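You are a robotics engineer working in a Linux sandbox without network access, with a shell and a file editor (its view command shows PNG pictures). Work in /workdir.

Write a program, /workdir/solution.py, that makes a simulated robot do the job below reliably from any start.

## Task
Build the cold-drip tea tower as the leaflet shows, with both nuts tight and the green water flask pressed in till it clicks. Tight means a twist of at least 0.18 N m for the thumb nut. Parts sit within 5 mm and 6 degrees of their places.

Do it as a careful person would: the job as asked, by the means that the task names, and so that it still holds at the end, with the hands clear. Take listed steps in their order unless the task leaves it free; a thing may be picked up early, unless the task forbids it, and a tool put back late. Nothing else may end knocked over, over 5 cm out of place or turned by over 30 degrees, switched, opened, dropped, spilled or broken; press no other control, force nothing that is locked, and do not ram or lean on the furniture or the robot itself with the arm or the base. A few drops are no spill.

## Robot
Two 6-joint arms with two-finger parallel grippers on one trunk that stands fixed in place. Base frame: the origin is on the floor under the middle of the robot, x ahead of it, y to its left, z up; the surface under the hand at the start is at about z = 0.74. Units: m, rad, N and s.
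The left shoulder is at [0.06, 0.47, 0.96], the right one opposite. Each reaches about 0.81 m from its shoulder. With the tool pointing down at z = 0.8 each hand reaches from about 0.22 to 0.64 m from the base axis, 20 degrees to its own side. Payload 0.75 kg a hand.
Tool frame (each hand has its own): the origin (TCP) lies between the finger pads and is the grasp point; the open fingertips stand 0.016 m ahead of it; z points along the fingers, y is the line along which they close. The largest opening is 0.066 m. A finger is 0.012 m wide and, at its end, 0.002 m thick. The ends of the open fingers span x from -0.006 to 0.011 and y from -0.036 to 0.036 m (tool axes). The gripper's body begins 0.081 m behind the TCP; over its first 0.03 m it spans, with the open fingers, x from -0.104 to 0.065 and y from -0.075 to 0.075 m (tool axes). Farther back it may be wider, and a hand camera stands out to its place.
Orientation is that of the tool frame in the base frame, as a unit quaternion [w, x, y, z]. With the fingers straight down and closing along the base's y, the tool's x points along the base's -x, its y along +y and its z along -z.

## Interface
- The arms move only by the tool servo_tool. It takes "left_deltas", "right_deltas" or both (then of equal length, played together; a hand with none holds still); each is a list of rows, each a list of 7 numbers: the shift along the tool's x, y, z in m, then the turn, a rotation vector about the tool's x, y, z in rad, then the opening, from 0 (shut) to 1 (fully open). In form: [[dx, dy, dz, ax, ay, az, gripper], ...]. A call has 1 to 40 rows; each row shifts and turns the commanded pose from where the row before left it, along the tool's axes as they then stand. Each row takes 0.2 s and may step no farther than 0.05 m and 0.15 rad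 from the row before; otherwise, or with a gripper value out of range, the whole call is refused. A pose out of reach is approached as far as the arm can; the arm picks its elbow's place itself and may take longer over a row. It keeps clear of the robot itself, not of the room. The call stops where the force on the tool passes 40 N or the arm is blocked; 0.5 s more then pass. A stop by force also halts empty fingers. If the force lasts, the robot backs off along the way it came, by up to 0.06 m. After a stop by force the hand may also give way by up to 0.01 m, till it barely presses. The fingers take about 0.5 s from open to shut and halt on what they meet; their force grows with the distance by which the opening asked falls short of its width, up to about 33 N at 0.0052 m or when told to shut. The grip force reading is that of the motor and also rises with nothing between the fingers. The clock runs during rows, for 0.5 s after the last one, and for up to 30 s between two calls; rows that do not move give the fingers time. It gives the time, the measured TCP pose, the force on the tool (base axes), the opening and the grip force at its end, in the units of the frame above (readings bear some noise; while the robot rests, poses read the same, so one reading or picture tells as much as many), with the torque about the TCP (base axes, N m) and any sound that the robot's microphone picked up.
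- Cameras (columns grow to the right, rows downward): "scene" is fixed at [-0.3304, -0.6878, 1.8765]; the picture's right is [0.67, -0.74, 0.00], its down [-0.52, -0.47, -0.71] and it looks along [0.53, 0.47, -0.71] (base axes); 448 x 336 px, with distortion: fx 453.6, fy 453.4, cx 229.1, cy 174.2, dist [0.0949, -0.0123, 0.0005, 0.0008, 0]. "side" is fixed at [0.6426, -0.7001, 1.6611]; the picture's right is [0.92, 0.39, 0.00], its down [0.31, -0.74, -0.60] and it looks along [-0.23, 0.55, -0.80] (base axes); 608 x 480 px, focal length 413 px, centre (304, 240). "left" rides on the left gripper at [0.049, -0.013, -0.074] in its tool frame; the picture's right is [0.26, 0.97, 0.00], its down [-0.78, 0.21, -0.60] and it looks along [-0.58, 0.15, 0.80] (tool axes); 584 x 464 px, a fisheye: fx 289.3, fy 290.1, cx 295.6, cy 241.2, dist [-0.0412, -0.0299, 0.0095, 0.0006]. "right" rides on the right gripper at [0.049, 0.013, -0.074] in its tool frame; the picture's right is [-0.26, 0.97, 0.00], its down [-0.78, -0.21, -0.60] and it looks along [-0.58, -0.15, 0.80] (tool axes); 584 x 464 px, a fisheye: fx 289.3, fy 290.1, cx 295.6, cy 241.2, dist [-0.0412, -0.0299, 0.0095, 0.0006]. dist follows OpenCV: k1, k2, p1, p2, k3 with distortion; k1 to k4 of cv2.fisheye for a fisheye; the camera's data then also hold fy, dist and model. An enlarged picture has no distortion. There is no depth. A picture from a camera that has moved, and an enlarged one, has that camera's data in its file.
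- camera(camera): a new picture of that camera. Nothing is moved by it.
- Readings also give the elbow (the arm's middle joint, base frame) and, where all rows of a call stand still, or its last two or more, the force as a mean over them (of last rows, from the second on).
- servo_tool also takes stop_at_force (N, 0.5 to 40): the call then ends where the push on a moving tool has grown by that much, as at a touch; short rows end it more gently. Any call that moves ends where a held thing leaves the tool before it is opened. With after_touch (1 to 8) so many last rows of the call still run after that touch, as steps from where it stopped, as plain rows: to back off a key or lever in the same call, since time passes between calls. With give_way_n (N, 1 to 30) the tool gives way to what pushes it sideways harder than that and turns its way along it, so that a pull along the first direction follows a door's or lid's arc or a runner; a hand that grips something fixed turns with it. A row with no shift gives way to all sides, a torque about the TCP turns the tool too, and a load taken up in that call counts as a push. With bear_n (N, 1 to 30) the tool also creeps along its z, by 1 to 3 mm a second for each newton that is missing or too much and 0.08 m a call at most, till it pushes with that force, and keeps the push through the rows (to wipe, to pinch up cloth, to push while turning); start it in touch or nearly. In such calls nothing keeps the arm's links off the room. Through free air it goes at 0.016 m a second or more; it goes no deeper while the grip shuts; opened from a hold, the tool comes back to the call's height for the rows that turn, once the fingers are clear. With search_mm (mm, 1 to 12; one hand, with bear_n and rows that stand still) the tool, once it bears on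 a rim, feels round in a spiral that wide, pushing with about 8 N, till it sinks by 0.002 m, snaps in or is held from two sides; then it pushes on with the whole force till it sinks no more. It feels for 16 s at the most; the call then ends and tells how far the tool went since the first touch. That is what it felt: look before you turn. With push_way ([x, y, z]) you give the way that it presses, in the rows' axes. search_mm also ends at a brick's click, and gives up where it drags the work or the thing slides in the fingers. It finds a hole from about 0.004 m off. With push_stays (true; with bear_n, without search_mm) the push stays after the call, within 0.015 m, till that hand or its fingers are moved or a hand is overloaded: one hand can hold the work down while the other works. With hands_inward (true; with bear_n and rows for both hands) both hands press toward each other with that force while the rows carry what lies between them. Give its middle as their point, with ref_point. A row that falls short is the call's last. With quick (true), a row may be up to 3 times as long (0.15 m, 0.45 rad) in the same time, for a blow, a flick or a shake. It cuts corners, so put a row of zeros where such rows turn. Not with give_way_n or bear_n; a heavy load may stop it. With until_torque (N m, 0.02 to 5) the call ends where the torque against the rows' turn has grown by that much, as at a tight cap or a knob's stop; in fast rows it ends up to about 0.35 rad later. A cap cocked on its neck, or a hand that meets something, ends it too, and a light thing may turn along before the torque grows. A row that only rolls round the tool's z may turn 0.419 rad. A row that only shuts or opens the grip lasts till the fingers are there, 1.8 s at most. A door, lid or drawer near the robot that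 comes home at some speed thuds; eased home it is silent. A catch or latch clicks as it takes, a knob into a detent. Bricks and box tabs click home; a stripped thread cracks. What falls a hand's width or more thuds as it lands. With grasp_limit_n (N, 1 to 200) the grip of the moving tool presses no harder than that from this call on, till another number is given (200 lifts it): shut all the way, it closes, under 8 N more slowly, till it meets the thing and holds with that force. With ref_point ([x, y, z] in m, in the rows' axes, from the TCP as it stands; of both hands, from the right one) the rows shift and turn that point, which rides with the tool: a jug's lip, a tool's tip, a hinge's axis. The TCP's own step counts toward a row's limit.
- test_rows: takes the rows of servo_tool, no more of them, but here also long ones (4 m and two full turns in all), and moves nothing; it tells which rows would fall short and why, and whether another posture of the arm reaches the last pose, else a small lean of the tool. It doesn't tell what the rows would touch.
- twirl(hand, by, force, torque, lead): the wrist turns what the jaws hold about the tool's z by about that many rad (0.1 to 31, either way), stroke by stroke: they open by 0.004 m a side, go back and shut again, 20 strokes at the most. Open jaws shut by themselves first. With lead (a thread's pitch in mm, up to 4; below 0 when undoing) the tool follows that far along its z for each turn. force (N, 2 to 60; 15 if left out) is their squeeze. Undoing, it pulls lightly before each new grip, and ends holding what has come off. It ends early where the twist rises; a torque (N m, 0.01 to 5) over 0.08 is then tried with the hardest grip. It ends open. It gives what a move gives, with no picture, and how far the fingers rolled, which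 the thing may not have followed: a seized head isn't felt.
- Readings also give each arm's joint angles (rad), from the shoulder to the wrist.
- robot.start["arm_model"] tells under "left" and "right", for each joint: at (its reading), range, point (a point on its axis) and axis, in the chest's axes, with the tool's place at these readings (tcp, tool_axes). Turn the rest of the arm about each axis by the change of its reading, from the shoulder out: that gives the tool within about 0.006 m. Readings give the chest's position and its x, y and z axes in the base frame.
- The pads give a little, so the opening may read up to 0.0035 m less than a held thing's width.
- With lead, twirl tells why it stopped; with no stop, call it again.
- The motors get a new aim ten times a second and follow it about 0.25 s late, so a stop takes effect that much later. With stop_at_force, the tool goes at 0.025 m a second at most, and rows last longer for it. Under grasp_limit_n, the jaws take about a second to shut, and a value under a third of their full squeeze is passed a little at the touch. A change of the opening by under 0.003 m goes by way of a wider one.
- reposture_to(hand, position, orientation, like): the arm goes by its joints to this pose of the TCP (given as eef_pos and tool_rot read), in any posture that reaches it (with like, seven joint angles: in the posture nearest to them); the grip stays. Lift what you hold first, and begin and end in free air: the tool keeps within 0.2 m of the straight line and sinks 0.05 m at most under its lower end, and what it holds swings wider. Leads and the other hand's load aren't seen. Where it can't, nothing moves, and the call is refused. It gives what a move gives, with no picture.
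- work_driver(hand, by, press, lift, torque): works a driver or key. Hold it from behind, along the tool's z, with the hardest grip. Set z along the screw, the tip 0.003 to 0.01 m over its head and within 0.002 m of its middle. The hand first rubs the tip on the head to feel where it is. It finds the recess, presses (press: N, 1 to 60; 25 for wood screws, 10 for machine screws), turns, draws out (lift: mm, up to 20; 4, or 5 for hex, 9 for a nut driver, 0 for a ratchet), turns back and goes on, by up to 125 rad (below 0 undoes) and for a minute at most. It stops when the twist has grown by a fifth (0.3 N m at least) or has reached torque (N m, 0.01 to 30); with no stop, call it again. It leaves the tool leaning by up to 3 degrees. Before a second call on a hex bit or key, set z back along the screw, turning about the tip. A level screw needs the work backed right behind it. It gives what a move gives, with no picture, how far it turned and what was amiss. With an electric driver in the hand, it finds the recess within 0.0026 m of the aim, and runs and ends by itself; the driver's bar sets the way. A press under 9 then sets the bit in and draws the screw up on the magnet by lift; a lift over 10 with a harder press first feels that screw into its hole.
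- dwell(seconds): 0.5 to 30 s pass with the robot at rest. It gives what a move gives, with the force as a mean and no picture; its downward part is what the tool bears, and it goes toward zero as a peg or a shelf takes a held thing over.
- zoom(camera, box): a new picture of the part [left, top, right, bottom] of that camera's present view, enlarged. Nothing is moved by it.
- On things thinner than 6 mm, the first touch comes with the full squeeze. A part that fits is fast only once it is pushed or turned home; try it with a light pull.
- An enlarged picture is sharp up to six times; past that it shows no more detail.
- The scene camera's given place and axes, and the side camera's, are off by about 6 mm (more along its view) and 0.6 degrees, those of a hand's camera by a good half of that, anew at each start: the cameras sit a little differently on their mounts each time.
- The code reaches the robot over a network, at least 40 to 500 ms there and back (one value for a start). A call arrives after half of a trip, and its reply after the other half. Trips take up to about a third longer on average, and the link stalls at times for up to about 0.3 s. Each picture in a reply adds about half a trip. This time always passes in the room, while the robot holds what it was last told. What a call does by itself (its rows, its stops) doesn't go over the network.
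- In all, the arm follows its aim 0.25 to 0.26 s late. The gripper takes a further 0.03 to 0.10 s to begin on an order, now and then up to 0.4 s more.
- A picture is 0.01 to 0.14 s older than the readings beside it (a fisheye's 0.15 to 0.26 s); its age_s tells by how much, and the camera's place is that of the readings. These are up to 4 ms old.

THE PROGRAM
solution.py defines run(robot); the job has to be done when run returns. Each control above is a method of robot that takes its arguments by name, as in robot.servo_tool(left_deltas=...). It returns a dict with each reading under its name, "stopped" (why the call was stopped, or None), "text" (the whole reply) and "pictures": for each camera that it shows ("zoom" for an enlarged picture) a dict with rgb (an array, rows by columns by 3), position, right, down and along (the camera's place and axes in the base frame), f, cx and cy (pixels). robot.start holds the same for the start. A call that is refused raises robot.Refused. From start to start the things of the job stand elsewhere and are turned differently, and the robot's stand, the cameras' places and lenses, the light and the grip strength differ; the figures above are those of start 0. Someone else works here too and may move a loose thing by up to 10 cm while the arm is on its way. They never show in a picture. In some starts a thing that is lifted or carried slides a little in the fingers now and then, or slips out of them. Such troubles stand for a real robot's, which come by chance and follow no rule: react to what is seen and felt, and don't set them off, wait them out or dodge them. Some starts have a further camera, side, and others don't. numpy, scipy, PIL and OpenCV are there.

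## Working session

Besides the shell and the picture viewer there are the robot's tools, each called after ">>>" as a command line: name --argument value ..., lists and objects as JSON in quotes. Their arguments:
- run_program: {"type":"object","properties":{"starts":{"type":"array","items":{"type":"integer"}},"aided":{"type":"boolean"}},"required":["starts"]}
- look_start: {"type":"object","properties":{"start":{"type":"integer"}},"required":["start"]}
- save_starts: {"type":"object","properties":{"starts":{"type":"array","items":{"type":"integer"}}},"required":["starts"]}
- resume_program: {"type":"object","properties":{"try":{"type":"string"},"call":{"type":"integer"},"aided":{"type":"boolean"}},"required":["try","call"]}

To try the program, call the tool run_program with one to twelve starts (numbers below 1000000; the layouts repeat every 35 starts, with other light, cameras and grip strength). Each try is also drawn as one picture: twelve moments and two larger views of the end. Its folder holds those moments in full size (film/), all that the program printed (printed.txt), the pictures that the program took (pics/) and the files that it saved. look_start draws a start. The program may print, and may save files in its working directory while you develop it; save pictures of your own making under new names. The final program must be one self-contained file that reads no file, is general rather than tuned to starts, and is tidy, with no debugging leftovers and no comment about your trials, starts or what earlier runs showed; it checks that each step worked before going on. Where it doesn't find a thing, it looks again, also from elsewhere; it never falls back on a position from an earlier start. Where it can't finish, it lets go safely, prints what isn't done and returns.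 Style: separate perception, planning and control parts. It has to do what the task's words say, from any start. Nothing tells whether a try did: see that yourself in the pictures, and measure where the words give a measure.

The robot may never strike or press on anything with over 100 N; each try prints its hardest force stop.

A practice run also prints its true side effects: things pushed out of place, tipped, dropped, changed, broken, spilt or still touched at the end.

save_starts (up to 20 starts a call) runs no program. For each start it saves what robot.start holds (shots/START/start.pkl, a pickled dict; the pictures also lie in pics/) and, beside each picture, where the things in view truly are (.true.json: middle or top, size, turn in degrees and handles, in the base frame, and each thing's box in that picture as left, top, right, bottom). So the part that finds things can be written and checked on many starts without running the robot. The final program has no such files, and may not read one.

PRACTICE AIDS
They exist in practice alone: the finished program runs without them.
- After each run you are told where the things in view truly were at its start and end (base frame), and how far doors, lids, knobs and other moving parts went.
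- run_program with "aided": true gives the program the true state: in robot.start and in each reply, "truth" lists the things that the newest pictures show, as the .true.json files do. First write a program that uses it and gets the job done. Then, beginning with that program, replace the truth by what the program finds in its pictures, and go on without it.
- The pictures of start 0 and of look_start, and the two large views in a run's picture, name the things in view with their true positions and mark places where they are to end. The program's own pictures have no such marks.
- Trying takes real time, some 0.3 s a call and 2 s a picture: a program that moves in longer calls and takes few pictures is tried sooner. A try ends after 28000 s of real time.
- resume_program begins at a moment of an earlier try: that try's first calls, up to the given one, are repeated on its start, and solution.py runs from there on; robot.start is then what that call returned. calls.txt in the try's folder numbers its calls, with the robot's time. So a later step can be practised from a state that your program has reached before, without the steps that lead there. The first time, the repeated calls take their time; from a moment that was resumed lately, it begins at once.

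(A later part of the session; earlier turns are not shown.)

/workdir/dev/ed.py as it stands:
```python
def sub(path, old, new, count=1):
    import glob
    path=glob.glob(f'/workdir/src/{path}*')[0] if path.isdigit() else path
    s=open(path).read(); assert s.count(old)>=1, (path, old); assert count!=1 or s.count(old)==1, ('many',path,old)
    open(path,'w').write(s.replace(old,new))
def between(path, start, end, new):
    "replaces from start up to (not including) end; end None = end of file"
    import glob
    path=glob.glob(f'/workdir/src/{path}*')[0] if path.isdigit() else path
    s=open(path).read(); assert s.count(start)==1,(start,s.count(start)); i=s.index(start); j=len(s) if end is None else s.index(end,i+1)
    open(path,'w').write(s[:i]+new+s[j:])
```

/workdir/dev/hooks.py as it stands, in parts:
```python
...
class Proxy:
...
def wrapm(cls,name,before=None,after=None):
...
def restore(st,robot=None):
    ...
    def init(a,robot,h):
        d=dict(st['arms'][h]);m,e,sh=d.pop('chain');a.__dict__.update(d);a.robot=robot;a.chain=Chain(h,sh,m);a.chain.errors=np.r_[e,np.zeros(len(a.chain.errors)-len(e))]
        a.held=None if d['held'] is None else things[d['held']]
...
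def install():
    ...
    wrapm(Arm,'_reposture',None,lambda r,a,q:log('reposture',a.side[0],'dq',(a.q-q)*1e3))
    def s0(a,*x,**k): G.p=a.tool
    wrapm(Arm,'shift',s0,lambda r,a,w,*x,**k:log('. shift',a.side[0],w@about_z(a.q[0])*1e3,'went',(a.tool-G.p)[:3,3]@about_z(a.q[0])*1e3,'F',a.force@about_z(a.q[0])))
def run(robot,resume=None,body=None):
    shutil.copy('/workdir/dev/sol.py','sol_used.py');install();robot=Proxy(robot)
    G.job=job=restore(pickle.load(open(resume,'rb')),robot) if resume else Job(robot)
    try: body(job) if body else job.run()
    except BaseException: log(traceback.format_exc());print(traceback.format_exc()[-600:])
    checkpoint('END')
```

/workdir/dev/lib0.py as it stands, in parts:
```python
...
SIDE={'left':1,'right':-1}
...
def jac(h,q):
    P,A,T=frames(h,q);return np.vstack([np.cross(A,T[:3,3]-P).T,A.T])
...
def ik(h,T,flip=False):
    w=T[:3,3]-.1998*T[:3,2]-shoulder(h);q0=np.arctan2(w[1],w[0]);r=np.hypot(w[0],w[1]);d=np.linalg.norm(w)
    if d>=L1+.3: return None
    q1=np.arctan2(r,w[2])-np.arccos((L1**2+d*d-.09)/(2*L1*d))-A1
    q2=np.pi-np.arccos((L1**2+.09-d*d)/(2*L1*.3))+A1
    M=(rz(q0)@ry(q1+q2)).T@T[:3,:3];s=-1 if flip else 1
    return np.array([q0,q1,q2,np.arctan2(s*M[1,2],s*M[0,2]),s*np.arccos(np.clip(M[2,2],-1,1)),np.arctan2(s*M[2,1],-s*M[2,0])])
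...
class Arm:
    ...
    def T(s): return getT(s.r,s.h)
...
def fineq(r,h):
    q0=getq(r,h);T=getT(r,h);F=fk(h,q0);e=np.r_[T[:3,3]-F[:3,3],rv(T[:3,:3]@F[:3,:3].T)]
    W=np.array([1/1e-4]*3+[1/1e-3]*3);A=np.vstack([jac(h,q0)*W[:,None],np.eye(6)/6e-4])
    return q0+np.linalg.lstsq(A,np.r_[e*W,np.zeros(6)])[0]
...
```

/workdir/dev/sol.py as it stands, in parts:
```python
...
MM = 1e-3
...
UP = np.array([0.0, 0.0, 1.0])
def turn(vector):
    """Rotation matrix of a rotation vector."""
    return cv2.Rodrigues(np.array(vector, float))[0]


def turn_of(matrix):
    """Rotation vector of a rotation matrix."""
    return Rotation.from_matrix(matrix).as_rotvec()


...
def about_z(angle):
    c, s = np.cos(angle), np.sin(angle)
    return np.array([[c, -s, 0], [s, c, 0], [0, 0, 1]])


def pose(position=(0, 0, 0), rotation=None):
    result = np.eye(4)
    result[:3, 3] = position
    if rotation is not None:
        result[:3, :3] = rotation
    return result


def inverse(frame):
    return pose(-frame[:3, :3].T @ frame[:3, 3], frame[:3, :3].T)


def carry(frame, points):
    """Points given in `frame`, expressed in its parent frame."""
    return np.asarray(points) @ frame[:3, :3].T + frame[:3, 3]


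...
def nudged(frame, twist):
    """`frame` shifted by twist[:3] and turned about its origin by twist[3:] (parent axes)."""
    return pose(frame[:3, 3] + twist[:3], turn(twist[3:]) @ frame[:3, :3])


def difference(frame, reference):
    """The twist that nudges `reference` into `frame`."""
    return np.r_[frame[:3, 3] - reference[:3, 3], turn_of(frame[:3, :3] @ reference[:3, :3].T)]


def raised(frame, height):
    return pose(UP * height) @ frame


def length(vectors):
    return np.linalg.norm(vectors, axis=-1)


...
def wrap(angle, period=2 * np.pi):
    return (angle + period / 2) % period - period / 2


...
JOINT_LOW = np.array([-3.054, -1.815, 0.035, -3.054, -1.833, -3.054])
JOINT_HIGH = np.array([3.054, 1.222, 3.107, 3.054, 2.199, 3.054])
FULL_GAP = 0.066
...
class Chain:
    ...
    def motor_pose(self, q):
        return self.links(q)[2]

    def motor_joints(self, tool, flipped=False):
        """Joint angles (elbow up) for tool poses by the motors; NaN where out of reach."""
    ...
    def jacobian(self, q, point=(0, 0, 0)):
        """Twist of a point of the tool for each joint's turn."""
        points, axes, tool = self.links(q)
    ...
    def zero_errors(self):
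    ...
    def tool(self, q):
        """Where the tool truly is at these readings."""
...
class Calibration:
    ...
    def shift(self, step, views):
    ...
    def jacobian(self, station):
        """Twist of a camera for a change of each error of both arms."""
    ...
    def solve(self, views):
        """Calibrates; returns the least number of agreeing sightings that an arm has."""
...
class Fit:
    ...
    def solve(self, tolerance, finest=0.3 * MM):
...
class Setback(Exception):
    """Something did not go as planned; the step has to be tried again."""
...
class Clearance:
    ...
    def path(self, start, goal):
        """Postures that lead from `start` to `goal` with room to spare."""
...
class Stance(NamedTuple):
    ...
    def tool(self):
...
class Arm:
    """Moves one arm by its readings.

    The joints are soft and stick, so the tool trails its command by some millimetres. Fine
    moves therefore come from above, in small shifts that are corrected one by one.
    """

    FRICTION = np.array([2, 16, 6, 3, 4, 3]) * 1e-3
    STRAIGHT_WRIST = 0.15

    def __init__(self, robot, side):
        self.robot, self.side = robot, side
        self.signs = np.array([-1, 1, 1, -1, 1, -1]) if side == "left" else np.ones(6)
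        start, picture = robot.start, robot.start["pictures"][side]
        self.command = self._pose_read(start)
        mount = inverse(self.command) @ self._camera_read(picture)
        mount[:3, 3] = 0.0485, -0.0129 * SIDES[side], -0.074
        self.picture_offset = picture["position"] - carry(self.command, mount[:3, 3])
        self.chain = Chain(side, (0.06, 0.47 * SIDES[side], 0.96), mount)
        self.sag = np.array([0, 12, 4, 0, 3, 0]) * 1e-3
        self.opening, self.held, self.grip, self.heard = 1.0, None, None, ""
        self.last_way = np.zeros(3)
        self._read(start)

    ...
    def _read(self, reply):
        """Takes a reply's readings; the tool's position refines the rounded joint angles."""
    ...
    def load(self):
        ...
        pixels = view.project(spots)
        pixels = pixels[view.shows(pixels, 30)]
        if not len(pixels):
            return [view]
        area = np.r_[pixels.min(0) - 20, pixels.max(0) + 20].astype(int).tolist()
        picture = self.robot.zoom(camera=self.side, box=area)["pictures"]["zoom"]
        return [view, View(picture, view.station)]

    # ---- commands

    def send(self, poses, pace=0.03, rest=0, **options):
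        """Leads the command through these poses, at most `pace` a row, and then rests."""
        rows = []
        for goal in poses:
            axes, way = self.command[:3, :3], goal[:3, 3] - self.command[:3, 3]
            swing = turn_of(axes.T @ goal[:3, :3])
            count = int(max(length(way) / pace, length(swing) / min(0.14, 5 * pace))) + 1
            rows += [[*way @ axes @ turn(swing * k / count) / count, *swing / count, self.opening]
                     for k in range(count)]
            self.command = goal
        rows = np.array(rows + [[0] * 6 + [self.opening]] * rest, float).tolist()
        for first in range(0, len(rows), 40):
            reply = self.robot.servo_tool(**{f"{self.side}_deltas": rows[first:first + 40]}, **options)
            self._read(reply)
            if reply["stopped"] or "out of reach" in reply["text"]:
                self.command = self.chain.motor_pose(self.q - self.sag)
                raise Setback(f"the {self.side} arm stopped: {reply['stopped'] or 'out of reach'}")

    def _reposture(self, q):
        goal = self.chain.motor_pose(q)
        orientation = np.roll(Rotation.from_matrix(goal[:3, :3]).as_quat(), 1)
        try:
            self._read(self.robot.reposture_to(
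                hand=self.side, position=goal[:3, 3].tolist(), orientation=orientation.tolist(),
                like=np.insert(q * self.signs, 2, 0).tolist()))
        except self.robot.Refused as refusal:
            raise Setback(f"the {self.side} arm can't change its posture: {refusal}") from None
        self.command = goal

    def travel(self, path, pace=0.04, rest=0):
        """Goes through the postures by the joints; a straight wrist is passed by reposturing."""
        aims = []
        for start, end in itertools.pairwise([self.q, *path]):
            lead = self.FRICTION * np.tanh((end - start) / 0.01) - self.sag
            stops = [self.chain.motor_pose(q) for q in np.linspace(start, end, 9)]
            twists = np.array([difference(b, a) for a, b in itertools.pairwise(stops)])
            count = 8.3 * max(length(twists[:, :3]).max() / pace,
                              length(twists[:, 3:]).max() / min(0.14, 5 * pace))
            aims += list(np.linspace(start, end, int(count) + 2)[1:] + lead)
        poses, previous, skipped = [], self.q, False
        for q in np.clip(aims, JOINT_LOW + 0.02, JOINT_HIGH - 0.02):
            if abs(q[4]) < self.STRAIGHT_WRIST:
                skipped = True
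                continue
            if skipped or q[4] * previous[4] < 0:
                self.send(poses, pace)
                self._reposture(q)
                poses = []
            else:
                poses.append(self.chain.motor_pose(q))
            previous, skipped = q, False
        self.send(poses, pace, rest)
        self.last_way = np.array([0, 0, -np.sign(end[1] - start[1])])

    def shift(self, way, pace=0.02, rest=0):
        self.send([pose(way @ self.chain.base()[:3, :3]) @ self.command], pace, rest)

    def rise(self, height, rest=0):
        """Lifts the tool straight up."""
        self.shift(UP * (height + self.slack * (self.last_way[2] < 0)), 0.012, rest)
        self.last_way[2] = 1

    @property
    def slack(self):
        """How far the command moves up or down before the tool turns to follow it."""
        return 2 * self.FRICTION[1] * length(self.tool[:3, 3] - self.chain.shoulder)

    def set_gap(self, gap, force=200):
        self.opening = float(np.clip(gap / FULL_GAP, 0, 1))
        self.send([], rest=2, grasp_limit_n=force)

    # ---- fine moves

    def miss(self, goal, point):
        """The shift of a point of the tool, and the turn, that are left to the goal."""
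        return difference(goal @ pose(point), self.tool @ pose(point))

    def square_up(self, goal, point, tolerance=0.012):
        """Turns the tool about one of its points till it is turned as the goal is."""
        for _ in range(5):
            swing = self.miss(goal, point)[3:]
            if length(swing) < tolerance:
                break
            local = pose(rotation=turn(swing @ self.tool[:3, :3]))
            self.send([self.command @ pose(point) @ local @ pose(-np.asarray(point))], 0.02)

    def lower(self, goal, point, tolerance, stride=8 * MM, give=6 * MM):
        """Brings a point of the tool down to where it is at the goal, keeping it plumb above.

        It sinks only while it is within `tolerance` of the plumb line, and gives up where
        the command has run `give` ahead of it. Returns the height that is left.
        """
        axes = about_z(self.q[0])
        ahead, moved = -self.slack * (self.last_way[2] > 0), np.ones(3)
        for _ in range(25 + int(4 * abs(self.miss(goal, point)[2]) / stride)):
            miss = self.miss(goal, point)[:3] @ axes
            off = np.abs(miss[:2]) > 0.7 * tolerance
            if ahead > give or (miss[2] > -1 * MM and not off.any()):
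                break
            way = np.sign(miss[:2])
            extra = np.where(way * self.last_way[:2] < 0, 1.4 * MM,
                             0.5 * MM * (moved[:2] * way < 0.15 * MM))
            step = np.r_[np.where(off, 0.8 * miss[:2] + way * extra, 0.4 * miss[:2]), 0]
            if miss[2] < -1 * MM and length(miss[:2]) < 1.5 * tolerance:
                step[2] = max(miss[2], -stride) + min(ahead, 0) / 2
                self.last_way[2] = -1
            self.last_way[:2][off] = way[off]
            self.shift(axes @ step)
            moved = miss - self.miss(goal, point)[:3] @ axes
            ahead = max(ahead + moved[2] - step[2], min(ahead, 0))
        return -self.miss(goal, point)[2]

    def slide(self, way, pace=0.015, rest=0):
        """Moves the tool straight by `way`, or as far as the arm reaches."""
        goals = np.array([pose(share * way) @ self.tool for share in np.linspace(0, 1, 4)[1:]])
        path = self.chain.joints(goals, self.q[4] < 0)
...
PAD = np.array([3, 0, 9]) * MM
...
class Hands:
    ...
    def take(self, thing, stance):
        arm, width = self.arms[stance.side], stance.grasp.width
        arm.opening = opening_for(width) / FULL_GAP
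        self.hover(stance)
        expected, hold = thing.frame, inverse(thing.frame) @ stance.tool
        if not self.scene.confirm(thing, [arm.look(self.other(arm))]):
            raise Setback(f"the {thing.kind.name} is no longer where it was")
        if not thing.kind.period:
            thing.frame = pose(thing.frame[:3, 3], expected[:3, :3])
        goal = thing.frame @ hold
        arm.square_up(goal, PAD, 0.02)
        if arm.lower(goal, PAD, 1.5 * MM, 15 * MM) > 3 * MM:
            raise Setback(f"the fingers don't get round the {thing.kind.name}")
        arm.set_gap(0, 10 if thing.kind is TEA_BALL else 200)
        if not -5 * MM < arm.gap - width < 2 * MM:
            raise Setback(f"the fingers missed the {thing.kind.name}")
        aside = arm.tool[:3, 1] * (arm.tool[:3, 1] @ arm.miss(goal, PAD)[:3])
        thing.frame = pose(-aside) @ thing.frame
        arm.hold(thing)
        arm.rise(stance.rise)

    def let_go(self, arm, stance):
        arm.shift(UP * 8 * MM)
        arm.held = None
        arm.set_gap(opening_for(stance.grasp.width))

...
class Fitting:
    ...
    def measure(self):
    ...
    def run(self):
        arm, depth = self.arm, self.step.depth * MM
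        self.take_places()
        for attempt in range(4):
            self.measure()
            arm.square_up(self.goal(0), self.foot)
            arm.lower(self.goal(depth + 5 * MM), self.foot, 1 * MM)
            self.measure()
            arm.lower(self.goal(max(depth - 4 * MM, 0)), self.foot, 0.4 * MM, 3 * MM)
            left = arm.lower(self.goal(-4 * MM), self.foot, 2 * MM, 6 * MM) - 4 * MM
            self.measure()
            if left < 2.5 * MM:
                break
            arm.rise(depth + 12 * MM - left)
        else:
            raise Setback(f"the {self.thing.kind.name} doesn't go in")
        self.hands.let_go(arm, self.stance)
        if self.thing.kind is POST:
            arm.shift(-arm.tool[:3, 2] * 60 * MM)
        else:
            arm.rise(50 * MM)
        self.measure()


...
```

View /tmp/a.png

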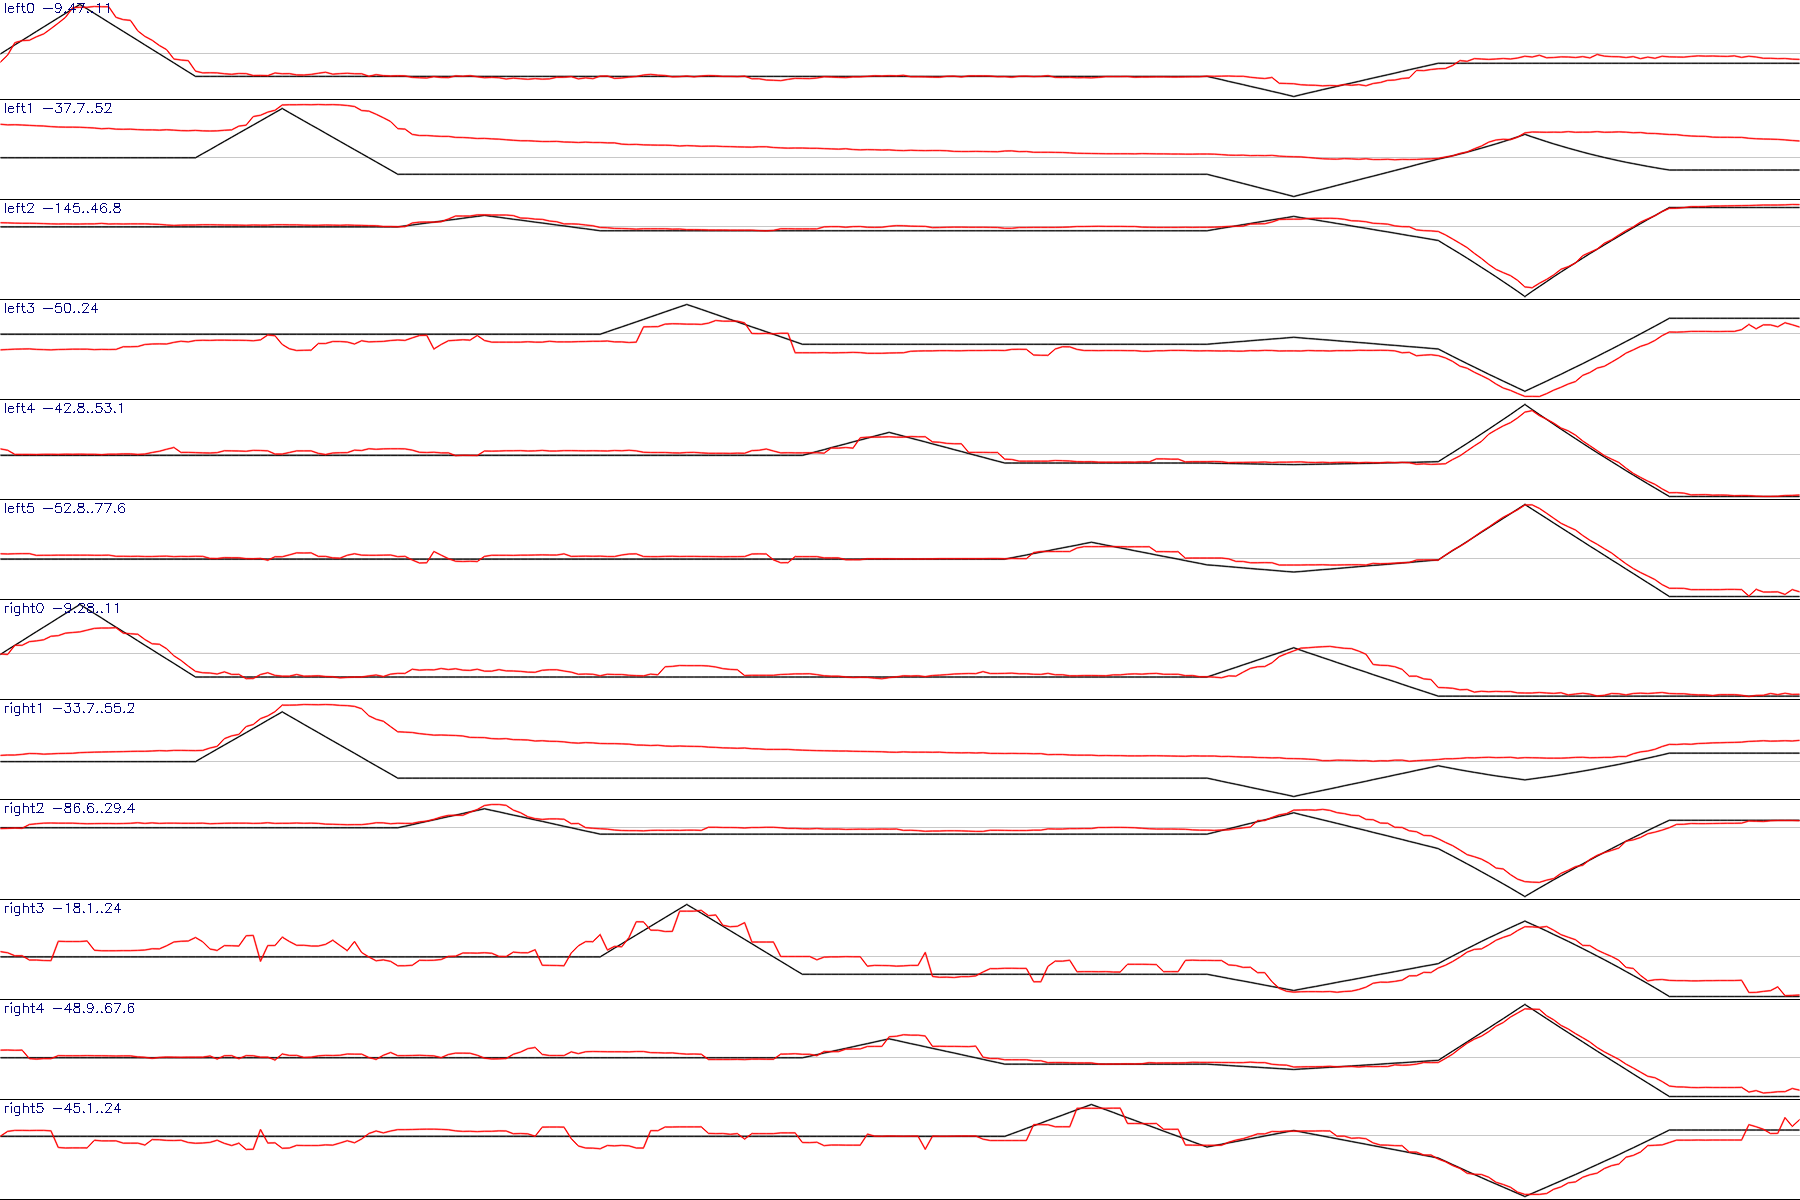

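```bash
cd /workdir && cat > /tmp/t.py <<'EOF'
from lib0 import *
import util,glob
np.set_printoptions(precision=2)
for run in sorted(glob.glob('runs/011*')):
    log=pickle.load(open(run+'/log.pkl','rb'))
    for h in SIDE:
      for seg in (log[0:91],log[91:]):
        q=np.array([fineq(e['r'],h) for e in seg]);c=np.array([ik(h,e['cmd'][h],q[0,4]<0) for e in seg])
        tau=np.array([-jac(h,x).T@np.r_[e['r'][h+'_force'],e['r'][h+'_moment']] for x,e in zip(q,seg)])
        r=c-q;fit=[np.polyfit(r[:,j],tau[:,j],1) for j in range(6)]
        print(h[0],'K',np.array([f[0] for f in fit]).round(0),'res',np.array([np.std(tau[:,j]-np.polyval(fit[j],r[:,j])) for j in range(6)]),'lo',np.percentile(tau,8,0),'hi',np.percentile(tau,92,0))
EOF
./p /tmp/t.py
```

```text
l K [ 81.  47.  46. -30.  17.  -3.] res [0.64 0.34 0.34 0.13 0.54 0.02] lo [-1.05 -1.59 -0.81 -0.26 -1.06 -0.04] hi [0.82 0.9  0.65 0.21 0.62 0.03]
l K [ 48.  15. 121. -14. -48.   2.] res [0.25 0.47 0.42 0.11 0.39 0.02] lo [-0.53 -0.95 -0.61 -0.14 -1.08 -0.03] hi [0.3  0.54 1.62 0.17 0.09 0.03]
r K [ 31.  34. 110. -12. -26.  -1.] res [0.34 0.49 0.38 0.09 0.41 0.02] lo [-0.48 -0.94 -0.96 -0.13 -0.4  -0.03] hi [0.4  0.9  1.28 0.12 0.78 0.02]
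r K [ -3.  13. 111. -58. -58.  -0.] res [0.45 0.41 0.38 0.16 0.47 0.02] lo [-0.83 -0.72 -1.02 -0.27 -0.62 -0.02] hi [0.39 0.46 1.18 0.32 0.87 0.03]
l K [ 87.  43.  50. -29.   6.  -2.] res [0.53 0.39 0.35 0.14 0.48 0.02] lo [-1.01 -1.54 -0.95 -0.29 -0.93 -0.04] hi [0.65 0.85 0.56 0.19 0.4  0.03]
l K [ 12.  18. 122.  -7. -77.   2.] res [0.28 0.46 0.38 0.11 0.32 0.02] lo [-0.51 -0.85 -0.63 -0.15 -1.   -0.03] hi [0.24 0.62 1.43 0.18 0.07 0.03]
r K [ 42.  33. 118. -21. -46.  -2.] res [0.3  0.58 0.39 0.09 0.43 0.02] lo [-0.52 -1.32 -1.16 -0.15 -0.39 -0.03] hi [0.43 0.85 1.36 0.15 0.82 0.03]
r K [ 58.  17.  99. -58. -71.  -1.] res [0.5  0.49 0.47 0.18 0.52 0.02] lo [-0.98 -1.   -1.17 -0.33 -0.62 -0.03] hi [0.49 0.5  1.34 0.36 1.03 0.03]
l K [ 62.  53.  43. -31.  31.  -2.] res [0.67 0.34 0.39 0.13 0.57 0.02] lo [-1.11 -1.7  -1.   -0.3  -1.05 -0.04] hi [0.78 1.09 0.65 0.21 0.68 0.03]
l K [ 25.  25. 102.  -1. -66.   1.] res [0.25 0.47 0.38 0.11 0.35 0.02] lo [-0.44 -0.98 -0.64 -0.15 -1.07 -0.03] hi [0.3  0.7  1.54 0.16 0.06 0.02]
r K [ 36.  33. 107. -18. -21.  -1.] res [0.27 0.52 0.4  0.07 0.38 0.02] lo [-0.39 -1.3  -0.99 -0.11 -0.33 -0.04] hi [0.37 0.86 1.25 0.13 0.78 0.03]
r K [-30.  18.  93. -43. -45.  -0.] res [0.42 0.37 0.38 0.14 0.47 0.02] lo [-0.73 -0.71 -0.86 -0.25 -0.61 -0.04] hi [0.42 0.45 1.11 0.28 0.86 0.03]
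```

```bash
cd /workdir && cat > /tmp/t.py <<'EOF'
from lib0 import *
import util,glob
np.set_printoptions(precision=2)
D=[]
for run in sorted(glob.glob('runs/011*')):
    log=pickle.load(open(run+'/log.pkl','rb'))
    for h in SIDE:
      for seg in (log[0:91],log[91:]):
        q=np.array([fineq(e['r'],h) for e in seg]);c=np.array([ik(h,e['cmd'][h],q[0,4]<0) for e in seg])
        D.append((np.array([jac(h,x) for x in q]),c-q,np.array([np.r_[e['r'][h+'_force'],e['r'][h+'_moment']] for e in seg])))
def test(name,M,rows):
    A=[];b=[]
    for J,r,W in D:
        a=np.array([M(j) for j in J])*r[:,None];a=a[:,rows]
        A.append((a-a.mean(0)).reshape(-1,6));b.append(-(W-W.mean(0))[:,rows].ravel())
    A=np.vstack(A);b=np.concatenate(b);k=np.linalg.lstsq(A,b)[0];print(name,k,(A@k-b).std(),b.std())
for rows in([0,1,2],[3,4,5]):
  for lam in(1e-6,1e-3,1e-2):
    test(f'full{lam}',lambda J:np.linalg.solve(J@J.T+lam*np.eye(6),J),rows)
test('pos',lambda J:np.linalg.pinv(J[:3].T),[0,1,2])
test('rot',lambda J:np.vstack([np.linalg.pinv(J[3:].T)]*2),[3,4,5])
EOF
./p /tmp/t.py
```

```text
full1e-06 [ 34.3   31.43  47.18  27.85  32.95 -31.37] 0.8785964401195512 1.927418176837182
full0.001 [ 35.05  33.9   51.59  33.61  30.09 -31.93] 0.8673945247418674 1.927418176837182
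full0.01 [ 36.15  46.87  85.07  64.85  17.2  -27.6 ] 0.8850431321364399 1.927418176837182
full1e-06 [ 1.17  0.32 -0.92  4.4  15.32 -1.02] 0.029773175166543778 0.05643985594200292
full0.001 [ 0.96  0.28 -0.88  4.51 15.6  -1.  ] 0.02966529389449526 0.05643985594200292
full0.01 [-0.57  0.07 -0.16  5.19 17.55 -0.67] 0.02919945148468529 0.05643985594200292
pos [ 43.21  43.75 110.85 154.06 -24.19   0.  ] 1.0340886196027759 1.927418176837182
rot [ 1.46 -1.43 -3.9   9.08 43.24  4.02] 0.030731617747925218 0.05643985594200292
```

```bash
cd /workdir && python - <<'EOF'
import sys; sys.path.insert(0,'/workdir/dev')
from ed import *
between('60','    The joints are soft and stick','    STRAIGHT_WRIST','''    The joints are soft and stick: each one sags, and moves only once its command has gained
    a `lead` as large as its friction. Fine moves allow for that and are corrected one by one.
    """

    FRICTION = np.array([2.7, 19, 7.6, 2.6, 4, 3.1]) * 1e-3
''')
sub('60','        self.sag = np.array([0, 12, 4, 0, 3, 0]) * 1e-3\n','        self.sag, self.lead = np.array([0, 12, 4, 0, 3, 0]) * 1e-3, np.zeros(6)\n')
sub('60','        self.last_way = np.zeros(3)\n','')
between('60','    # ---- commands',None,'''    # ---- commands

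    def _stuck(self, lead):
        return np.clip(lead, -self.FRICTION, self.FRICTION)

    def send(self, poses, pace=0.03, rest=0, **options):
        """Leads the command through these poses, at most `pace` a row, and then rests."""
        aims = self.chain.motor_joints(np.array([self.command, *poses]), self.q[4] < 0)
        rows = []
        for goal, change in zip(poses, np.nan_to_num(wrap(np.diff(aims, axis=0)))):
            axes, way = self.command[:3, :3], goal[:3, 3] - self.command[:3, 3]
            swing = turn_of(axes.T @ goal[:3, :3])
            count = int(max(length(way) / pace, length(swing) / min(0.14, 5 * pace))) + 1
            rows += [[*way @ axes @ turn(swing * k / count) / count, *swing / count, self.opening]
                     for k in range(count)]
            self.command, self.lead = goal, self._stuck(self.lead + change)
        rows = np.array(rows + [[0] * 6 + [self.opening]] * rest, float).round(7).tolist()
        for first in range(0, len(rows), 40):
            reply = self.robot.servo_tool(**{f"{self.side}_deltas": rows[first:first + 40]}, **options)
            self._read(reply)
            if reply["stopped"] or "out of reach" in reply["text"]:
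                self.command = self.chain.motor_pose(self.q - self.sag + self.lead)
                raise Setback(f"the {self.side} arm stopped: {reply['stopped'] or 'out of reach'}")

    def _reposture(self, q):
        goal = self.chain.motor_pose(q)
        orientation = np.roll(Rotation.from_matrix(goal[:3, :3]).as_quat(), 1)
        try:
            self._read(self.robot.reposture_to(
                hand=self.side, position=goal[:3, 3].tolist(), orientation=orientation.tolist(),
                like=np.insert(q * self.signs, 2, 0).tolist()))
        except self.robot.Refused as refusal:
            raise Setback(f"the {self.side} arm can't change its posture: {refusal}") from None
        self.command = goal

    def travel(self, path, pace=0.04, rest=0):
        """Goes through the postures by the joints; a straight wrist is passed by reposturing."""
        aims = []
        for start, end in itertools.pairwise([self.q, *path]):
            lead = self.FRICTION * np.tanh((end - start) / 0.01) - self.sag
            stops = [self.chain.motor_pose(q) for q in np.linspace(start, end, 9)]
            twists = np.array([difference(b, a) for a, b in itertools.pairwise(stops)])
            count = 8.3 * max(length(twists[:, :3]).max() / pace,
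                              length(twists[:, 3:]).max() / min(0.14, 5 * pace))
            aims += list(np.linspace(start, end, int(count) + 2)[1:] + lead)
        poses, previous, skipped = [], self.q, False
        for q in np.clip(aims, JOINT_LOW + 0.02, JOINT_HIGH - 0.02):
            if abs(q[4]) < self.STRAIGHT_WRIST:
                skipped = True
                continue
            if skipped or q[4] * previous[4] < 0:
                self.send(poses, pace)
                self._reposture(q)
                poses = []
            else:
                poses.append(self.chain.motor_pose(q))
            previous, skipped = q, False
        self.send(poses, pace, rest)
        self.sag += np.repeat([0.7, 0.3], 3) * (wrap(self.q - previous) + self.lead - self.sag)

    def set_gap(self, gap, force=200):
        self.opening = float(np.clip(gap / FULL_GAP, 0, 1))
        self.send([], rest=2, grasp_limit_n=force)

    # ---- fine moves

    def miss(self, goal, point):
        """The shift of a point of the tool, and the turn, that are left to the goal."""
        return difference(goal @ pose(point), self.tool @ pose(point))

    def nudge(self, shift, swing=(0, 0, 0), point=(0, 0, 0), pace=0.015, rest=0):
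        """Shifts a point of the tool and turns the tool about it; returns how far it went."""
        start, base = carry(self.tool, point), self.chain.base()[:3, :3]
        wanted = np.r_[shift @ base, swing @ base]
        to_joints = np.linalg.inv(self.chain.jacobian(self.q, point))
        to_tool = self.chain.jacobian(self.q + self.chain.zero_errors(), point)
        order, gains = wanted.copy(), 0.6 * np.repeat([1, np.any(swing)], 3)
        for _ in range(40):
            lead = self.lead + to_joints @ order
            order += gains * (wanted - to_tool @ (lead - self._stuck(lead)))
            if shift[2] <= 0:
                order[2] = min(order[2], 0)
        pivot = pose(point)
        self.send([nudged(self.command @ pivot, order) @ inverse(pivot)], pace, rest)
        return carry(self.tool, point) - start

    def rise(self, height, rest=0):
        """Lifts the tool straight up."""
        self.nudge(UP * height, rest=rest)

    def lower(self, goal, point, tolerance=np.inf, turn_tolerance=np.inf, stride=8 * MM, give=10 * MM):
        """Brings a point of the tool down to where it is at the goal, keeping it plumb above.

        It sinks only while it is about within the tolerances of the plumb line and of the
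        goal's turn, and gives up where the command has run `give` ahead of it. Returns the
        height that is left.
        """
        ahead = 0
        for attempt in range(16 + int(4 * abs(self.miss(goal, point)[2]) / stride)):
            miss = self.miss(goal, point)
            aside, left, turned = length(miss[:2]), -miss[2], length(miss[3:])
            easing = 1 + attempt / 12
            askew = turned > turn_tolerance * easing
            if ahead > give or (left < 1.2 * MM and aside < tolerance * easing and not askew):
                break
            sink = min(left, stride) * (left > 1.2 * MM and aside < 2 * tolerance * easing)
            went = self.nudge(np.r_[miss[:2] * (aside > tolerance / 2), -sink], miss[3:] * askew, point)
            ahead = 0 if -went[2] > max(0.6 * sink, 1.5 * MM) else ahead + sink + went[2]
        return -self.miss(goal, point)[2]
''')
sub('65','''        arm.square_up(goal, PAD, 0.02)
        if arm.lower(goal, PAD, 1.5 * MM, 15 * MM) > 3 * MM:''','''        arm.lower(raised(goal, stance.rise - 25 * MM), PAD, 2 * MM, 0.02, 15 * MM)
        if arm.lower(goal, PAD, 1.2 * MM, stride=12 * MM) > 3 * MM:''')
sub('65','''        arm.shift(UP * 8 * MM)
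''','''        arm.send([raised(arm.command, 14 * MM)])
''')
sub('65','''        arm.square_up(goal, PAD, 0.02)
        arm.lower(raised(goal, -5 * MM), PAD, 4 * MM, 12 * MM)
''','''        arm.lower(raised(goal, 8 * MM), PAD, 4 * MM, 0.02, 15 * MM)
        arm.lower(raised(goal, -8 * MM), PAD, stride=6 * MM)
''')
between('70','            arm.square_up','            self.measure()\n            if left','''            arm.lower(self.goal(depth + 6 * MM), self.foot, 1 * MM, 0.01)
            self.measure()
            arm.lower(self.goal(max(depth - 4 * MM, 0)), self.foot, 0.4 * MM, stride=3 * MM)
            left = arm.lower(self.goal(-6 * MM), self.foot, stride=6 * MM) - 6 * MM
''')
sub('70','arm.shift(-arm.tool[:3, 2] * 60 * MM)','arm.nudge(-arm.tool[:3, 2] * 60 * MM)')
between('dev/hooks.py','    def s0(a,*x','def run(','''    wrapm(Arm,'nudge',None,lambda r,a,w,sw=(0,0,0),*x,**k:log('. nudge',a.side[0],w@about_z(a.q[0])*1e3,np.array(sw)*1e3 if np.any(sw) else '','went',r@about_z(a.q[0])*1e3,'F',a.force@about_z(a.q[0])))
''')
EOF
cat > solution.py <<'EOF'
import sys; sys.path.insert(0,'/workdir/dev')
import hooks
def run(robot): hooks.run(robot,'/workdir/runs/010_start12/ck/50.pkl')
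EOF
sed -i "s/a.__dict__.update(d);/a.lead=np.zeros(6);a.__dict__.update(d);/" dev/hooks.py; ./p -c "import hooks"; sed -n 49,52p runs/010_start12/calls.txt
```

```text
49 79.9 s servo_tool
50 80.0 s camera
51 114.4 s servo_tool
52 114.5 s camera
```

>>> resume_program --try "010_start12" --call 50 --aided true

```text
start 12: the program ran to its end; ended at 415 s after 337 calls; force stops 0; side effects: tower middle is still touched; picture: runs/012_start12/film.png
truly, at the start (base frame, m): tower post middle [0.441, 0.09, 0.751], turned -92.0 degrees; tower post middle [0.442, 0.152, 0.751], turned -92.0 degrees; square-holed shelf middle [0.441, -0.219, 0.746], turned -8.0 degrees; round-holed shelf middle [0.666, -0.319, 0.746], turned -2.0 degrees; glass carafe middle [0.575, 0.23, 0.782], turned 151.0 degrees; china funnel middle [0.524, 0.36, 0.75], turned -11.0 degrees; leaf chamber middle [0.314, 0.234, 0.777], turned -116.0 degrees; tall sieve middle [0.35, 0.368, 0.769], turned -74.0 degrees; rolled tea ball middle [0.608, -0.119, 0.754], turned 166.0 degrees; drip spreader middle [0.287, -0.245, 0.748], turned -104.0 degrees; brass dripper middle [0.383, -0.429, 0.76], turned 11.0 degrees; walnut lid middle [0.519, -0.446, 0.753], turned 31.0 degrees; thumb nut middle [0.38, 0.026, 0.753], turned 85.0 degrees; thumb nut middle [0.305, 0.019, 0.753], turned -164.0 degrees; green water flask middle [0.66, -0.428, 0.784], turned -151.0 degrees; tiny dish middle [0.31, -0.125, 0.746], turned -90.0 degrees
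truly, at the end (base frame, m): tower post middle [0.48, -0.118, 0.885], turned -180.0 degrees; tower post middle [0.48, 0.018, 0.885], turned 180.0 degrees; square-holed shelf middle [0.479, -0.05, 1.034], turned 89.0 degrees; round-holed shelf middle [0.666, -0.319, 0.746], turned -2.0 degrees; glass carafe middle [0.481, -0.051, 0.808], turned 118.0 degrees; china funnel middle [0.481, -0.051, 0.852], turned -75.0 degrees; leaf chamber middle [0.314, 0.234, 0.777], turned -116.0 degrees; tall sieve middle [0.35, 0.368, 0.769], turned -74.0 degrees; rolled tea ball middle [0.608, -0.119, 0.754], turned 166.0 degrees; drip spreader middle [0.287, -0.245, 0.748], turned -104.0 degrees; brass dripper middle [0.383, -0.429, 0.76], turned 11.0 degrees; walnut lid middle [0.519, -0.446, 0.753], turned 31.0 degrees; thumb nut middle [0.38, 0.026, 0.753], turned 85.0 degrees; thumb nut middle [0.305, 0.019, 0.753], turned -164.0 degrees; green water flask middle [0.66, -0.428, 0.784], turned -151.0 degrees; marble plinth middle [0.48, -0.05, 0.755], turned -90.0 degrees
dir/dev/hooks.py", line 104, in run
    try: body(job) if body else job.run()
                                ~~~~~~~^^
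  File "/workdir/dev/sol.py", line 1949, in run
    self.do(step)
    ~~~~~~~^^^^^^
  File "/workdir/dev/hooks.py", line 34, in f
    try: r=old(*a,**k)
           ~~~^^^^^^^^
  File "/workdir/dev/sol.py", line 1940, in do
    Fitting(self.hands, step, thing, put).run()
    ~~~~~~~~~~~~~~~~~~~~~~~~~~~~~~~~~~~~~~~~~^^
  File "/workdir/dev/sol.py", line 1891, in run
    raise Setback(f"the {self.thing.kind.name} doesn't go in")
sol.Setback: the square-holed shelf doesn't go in
```

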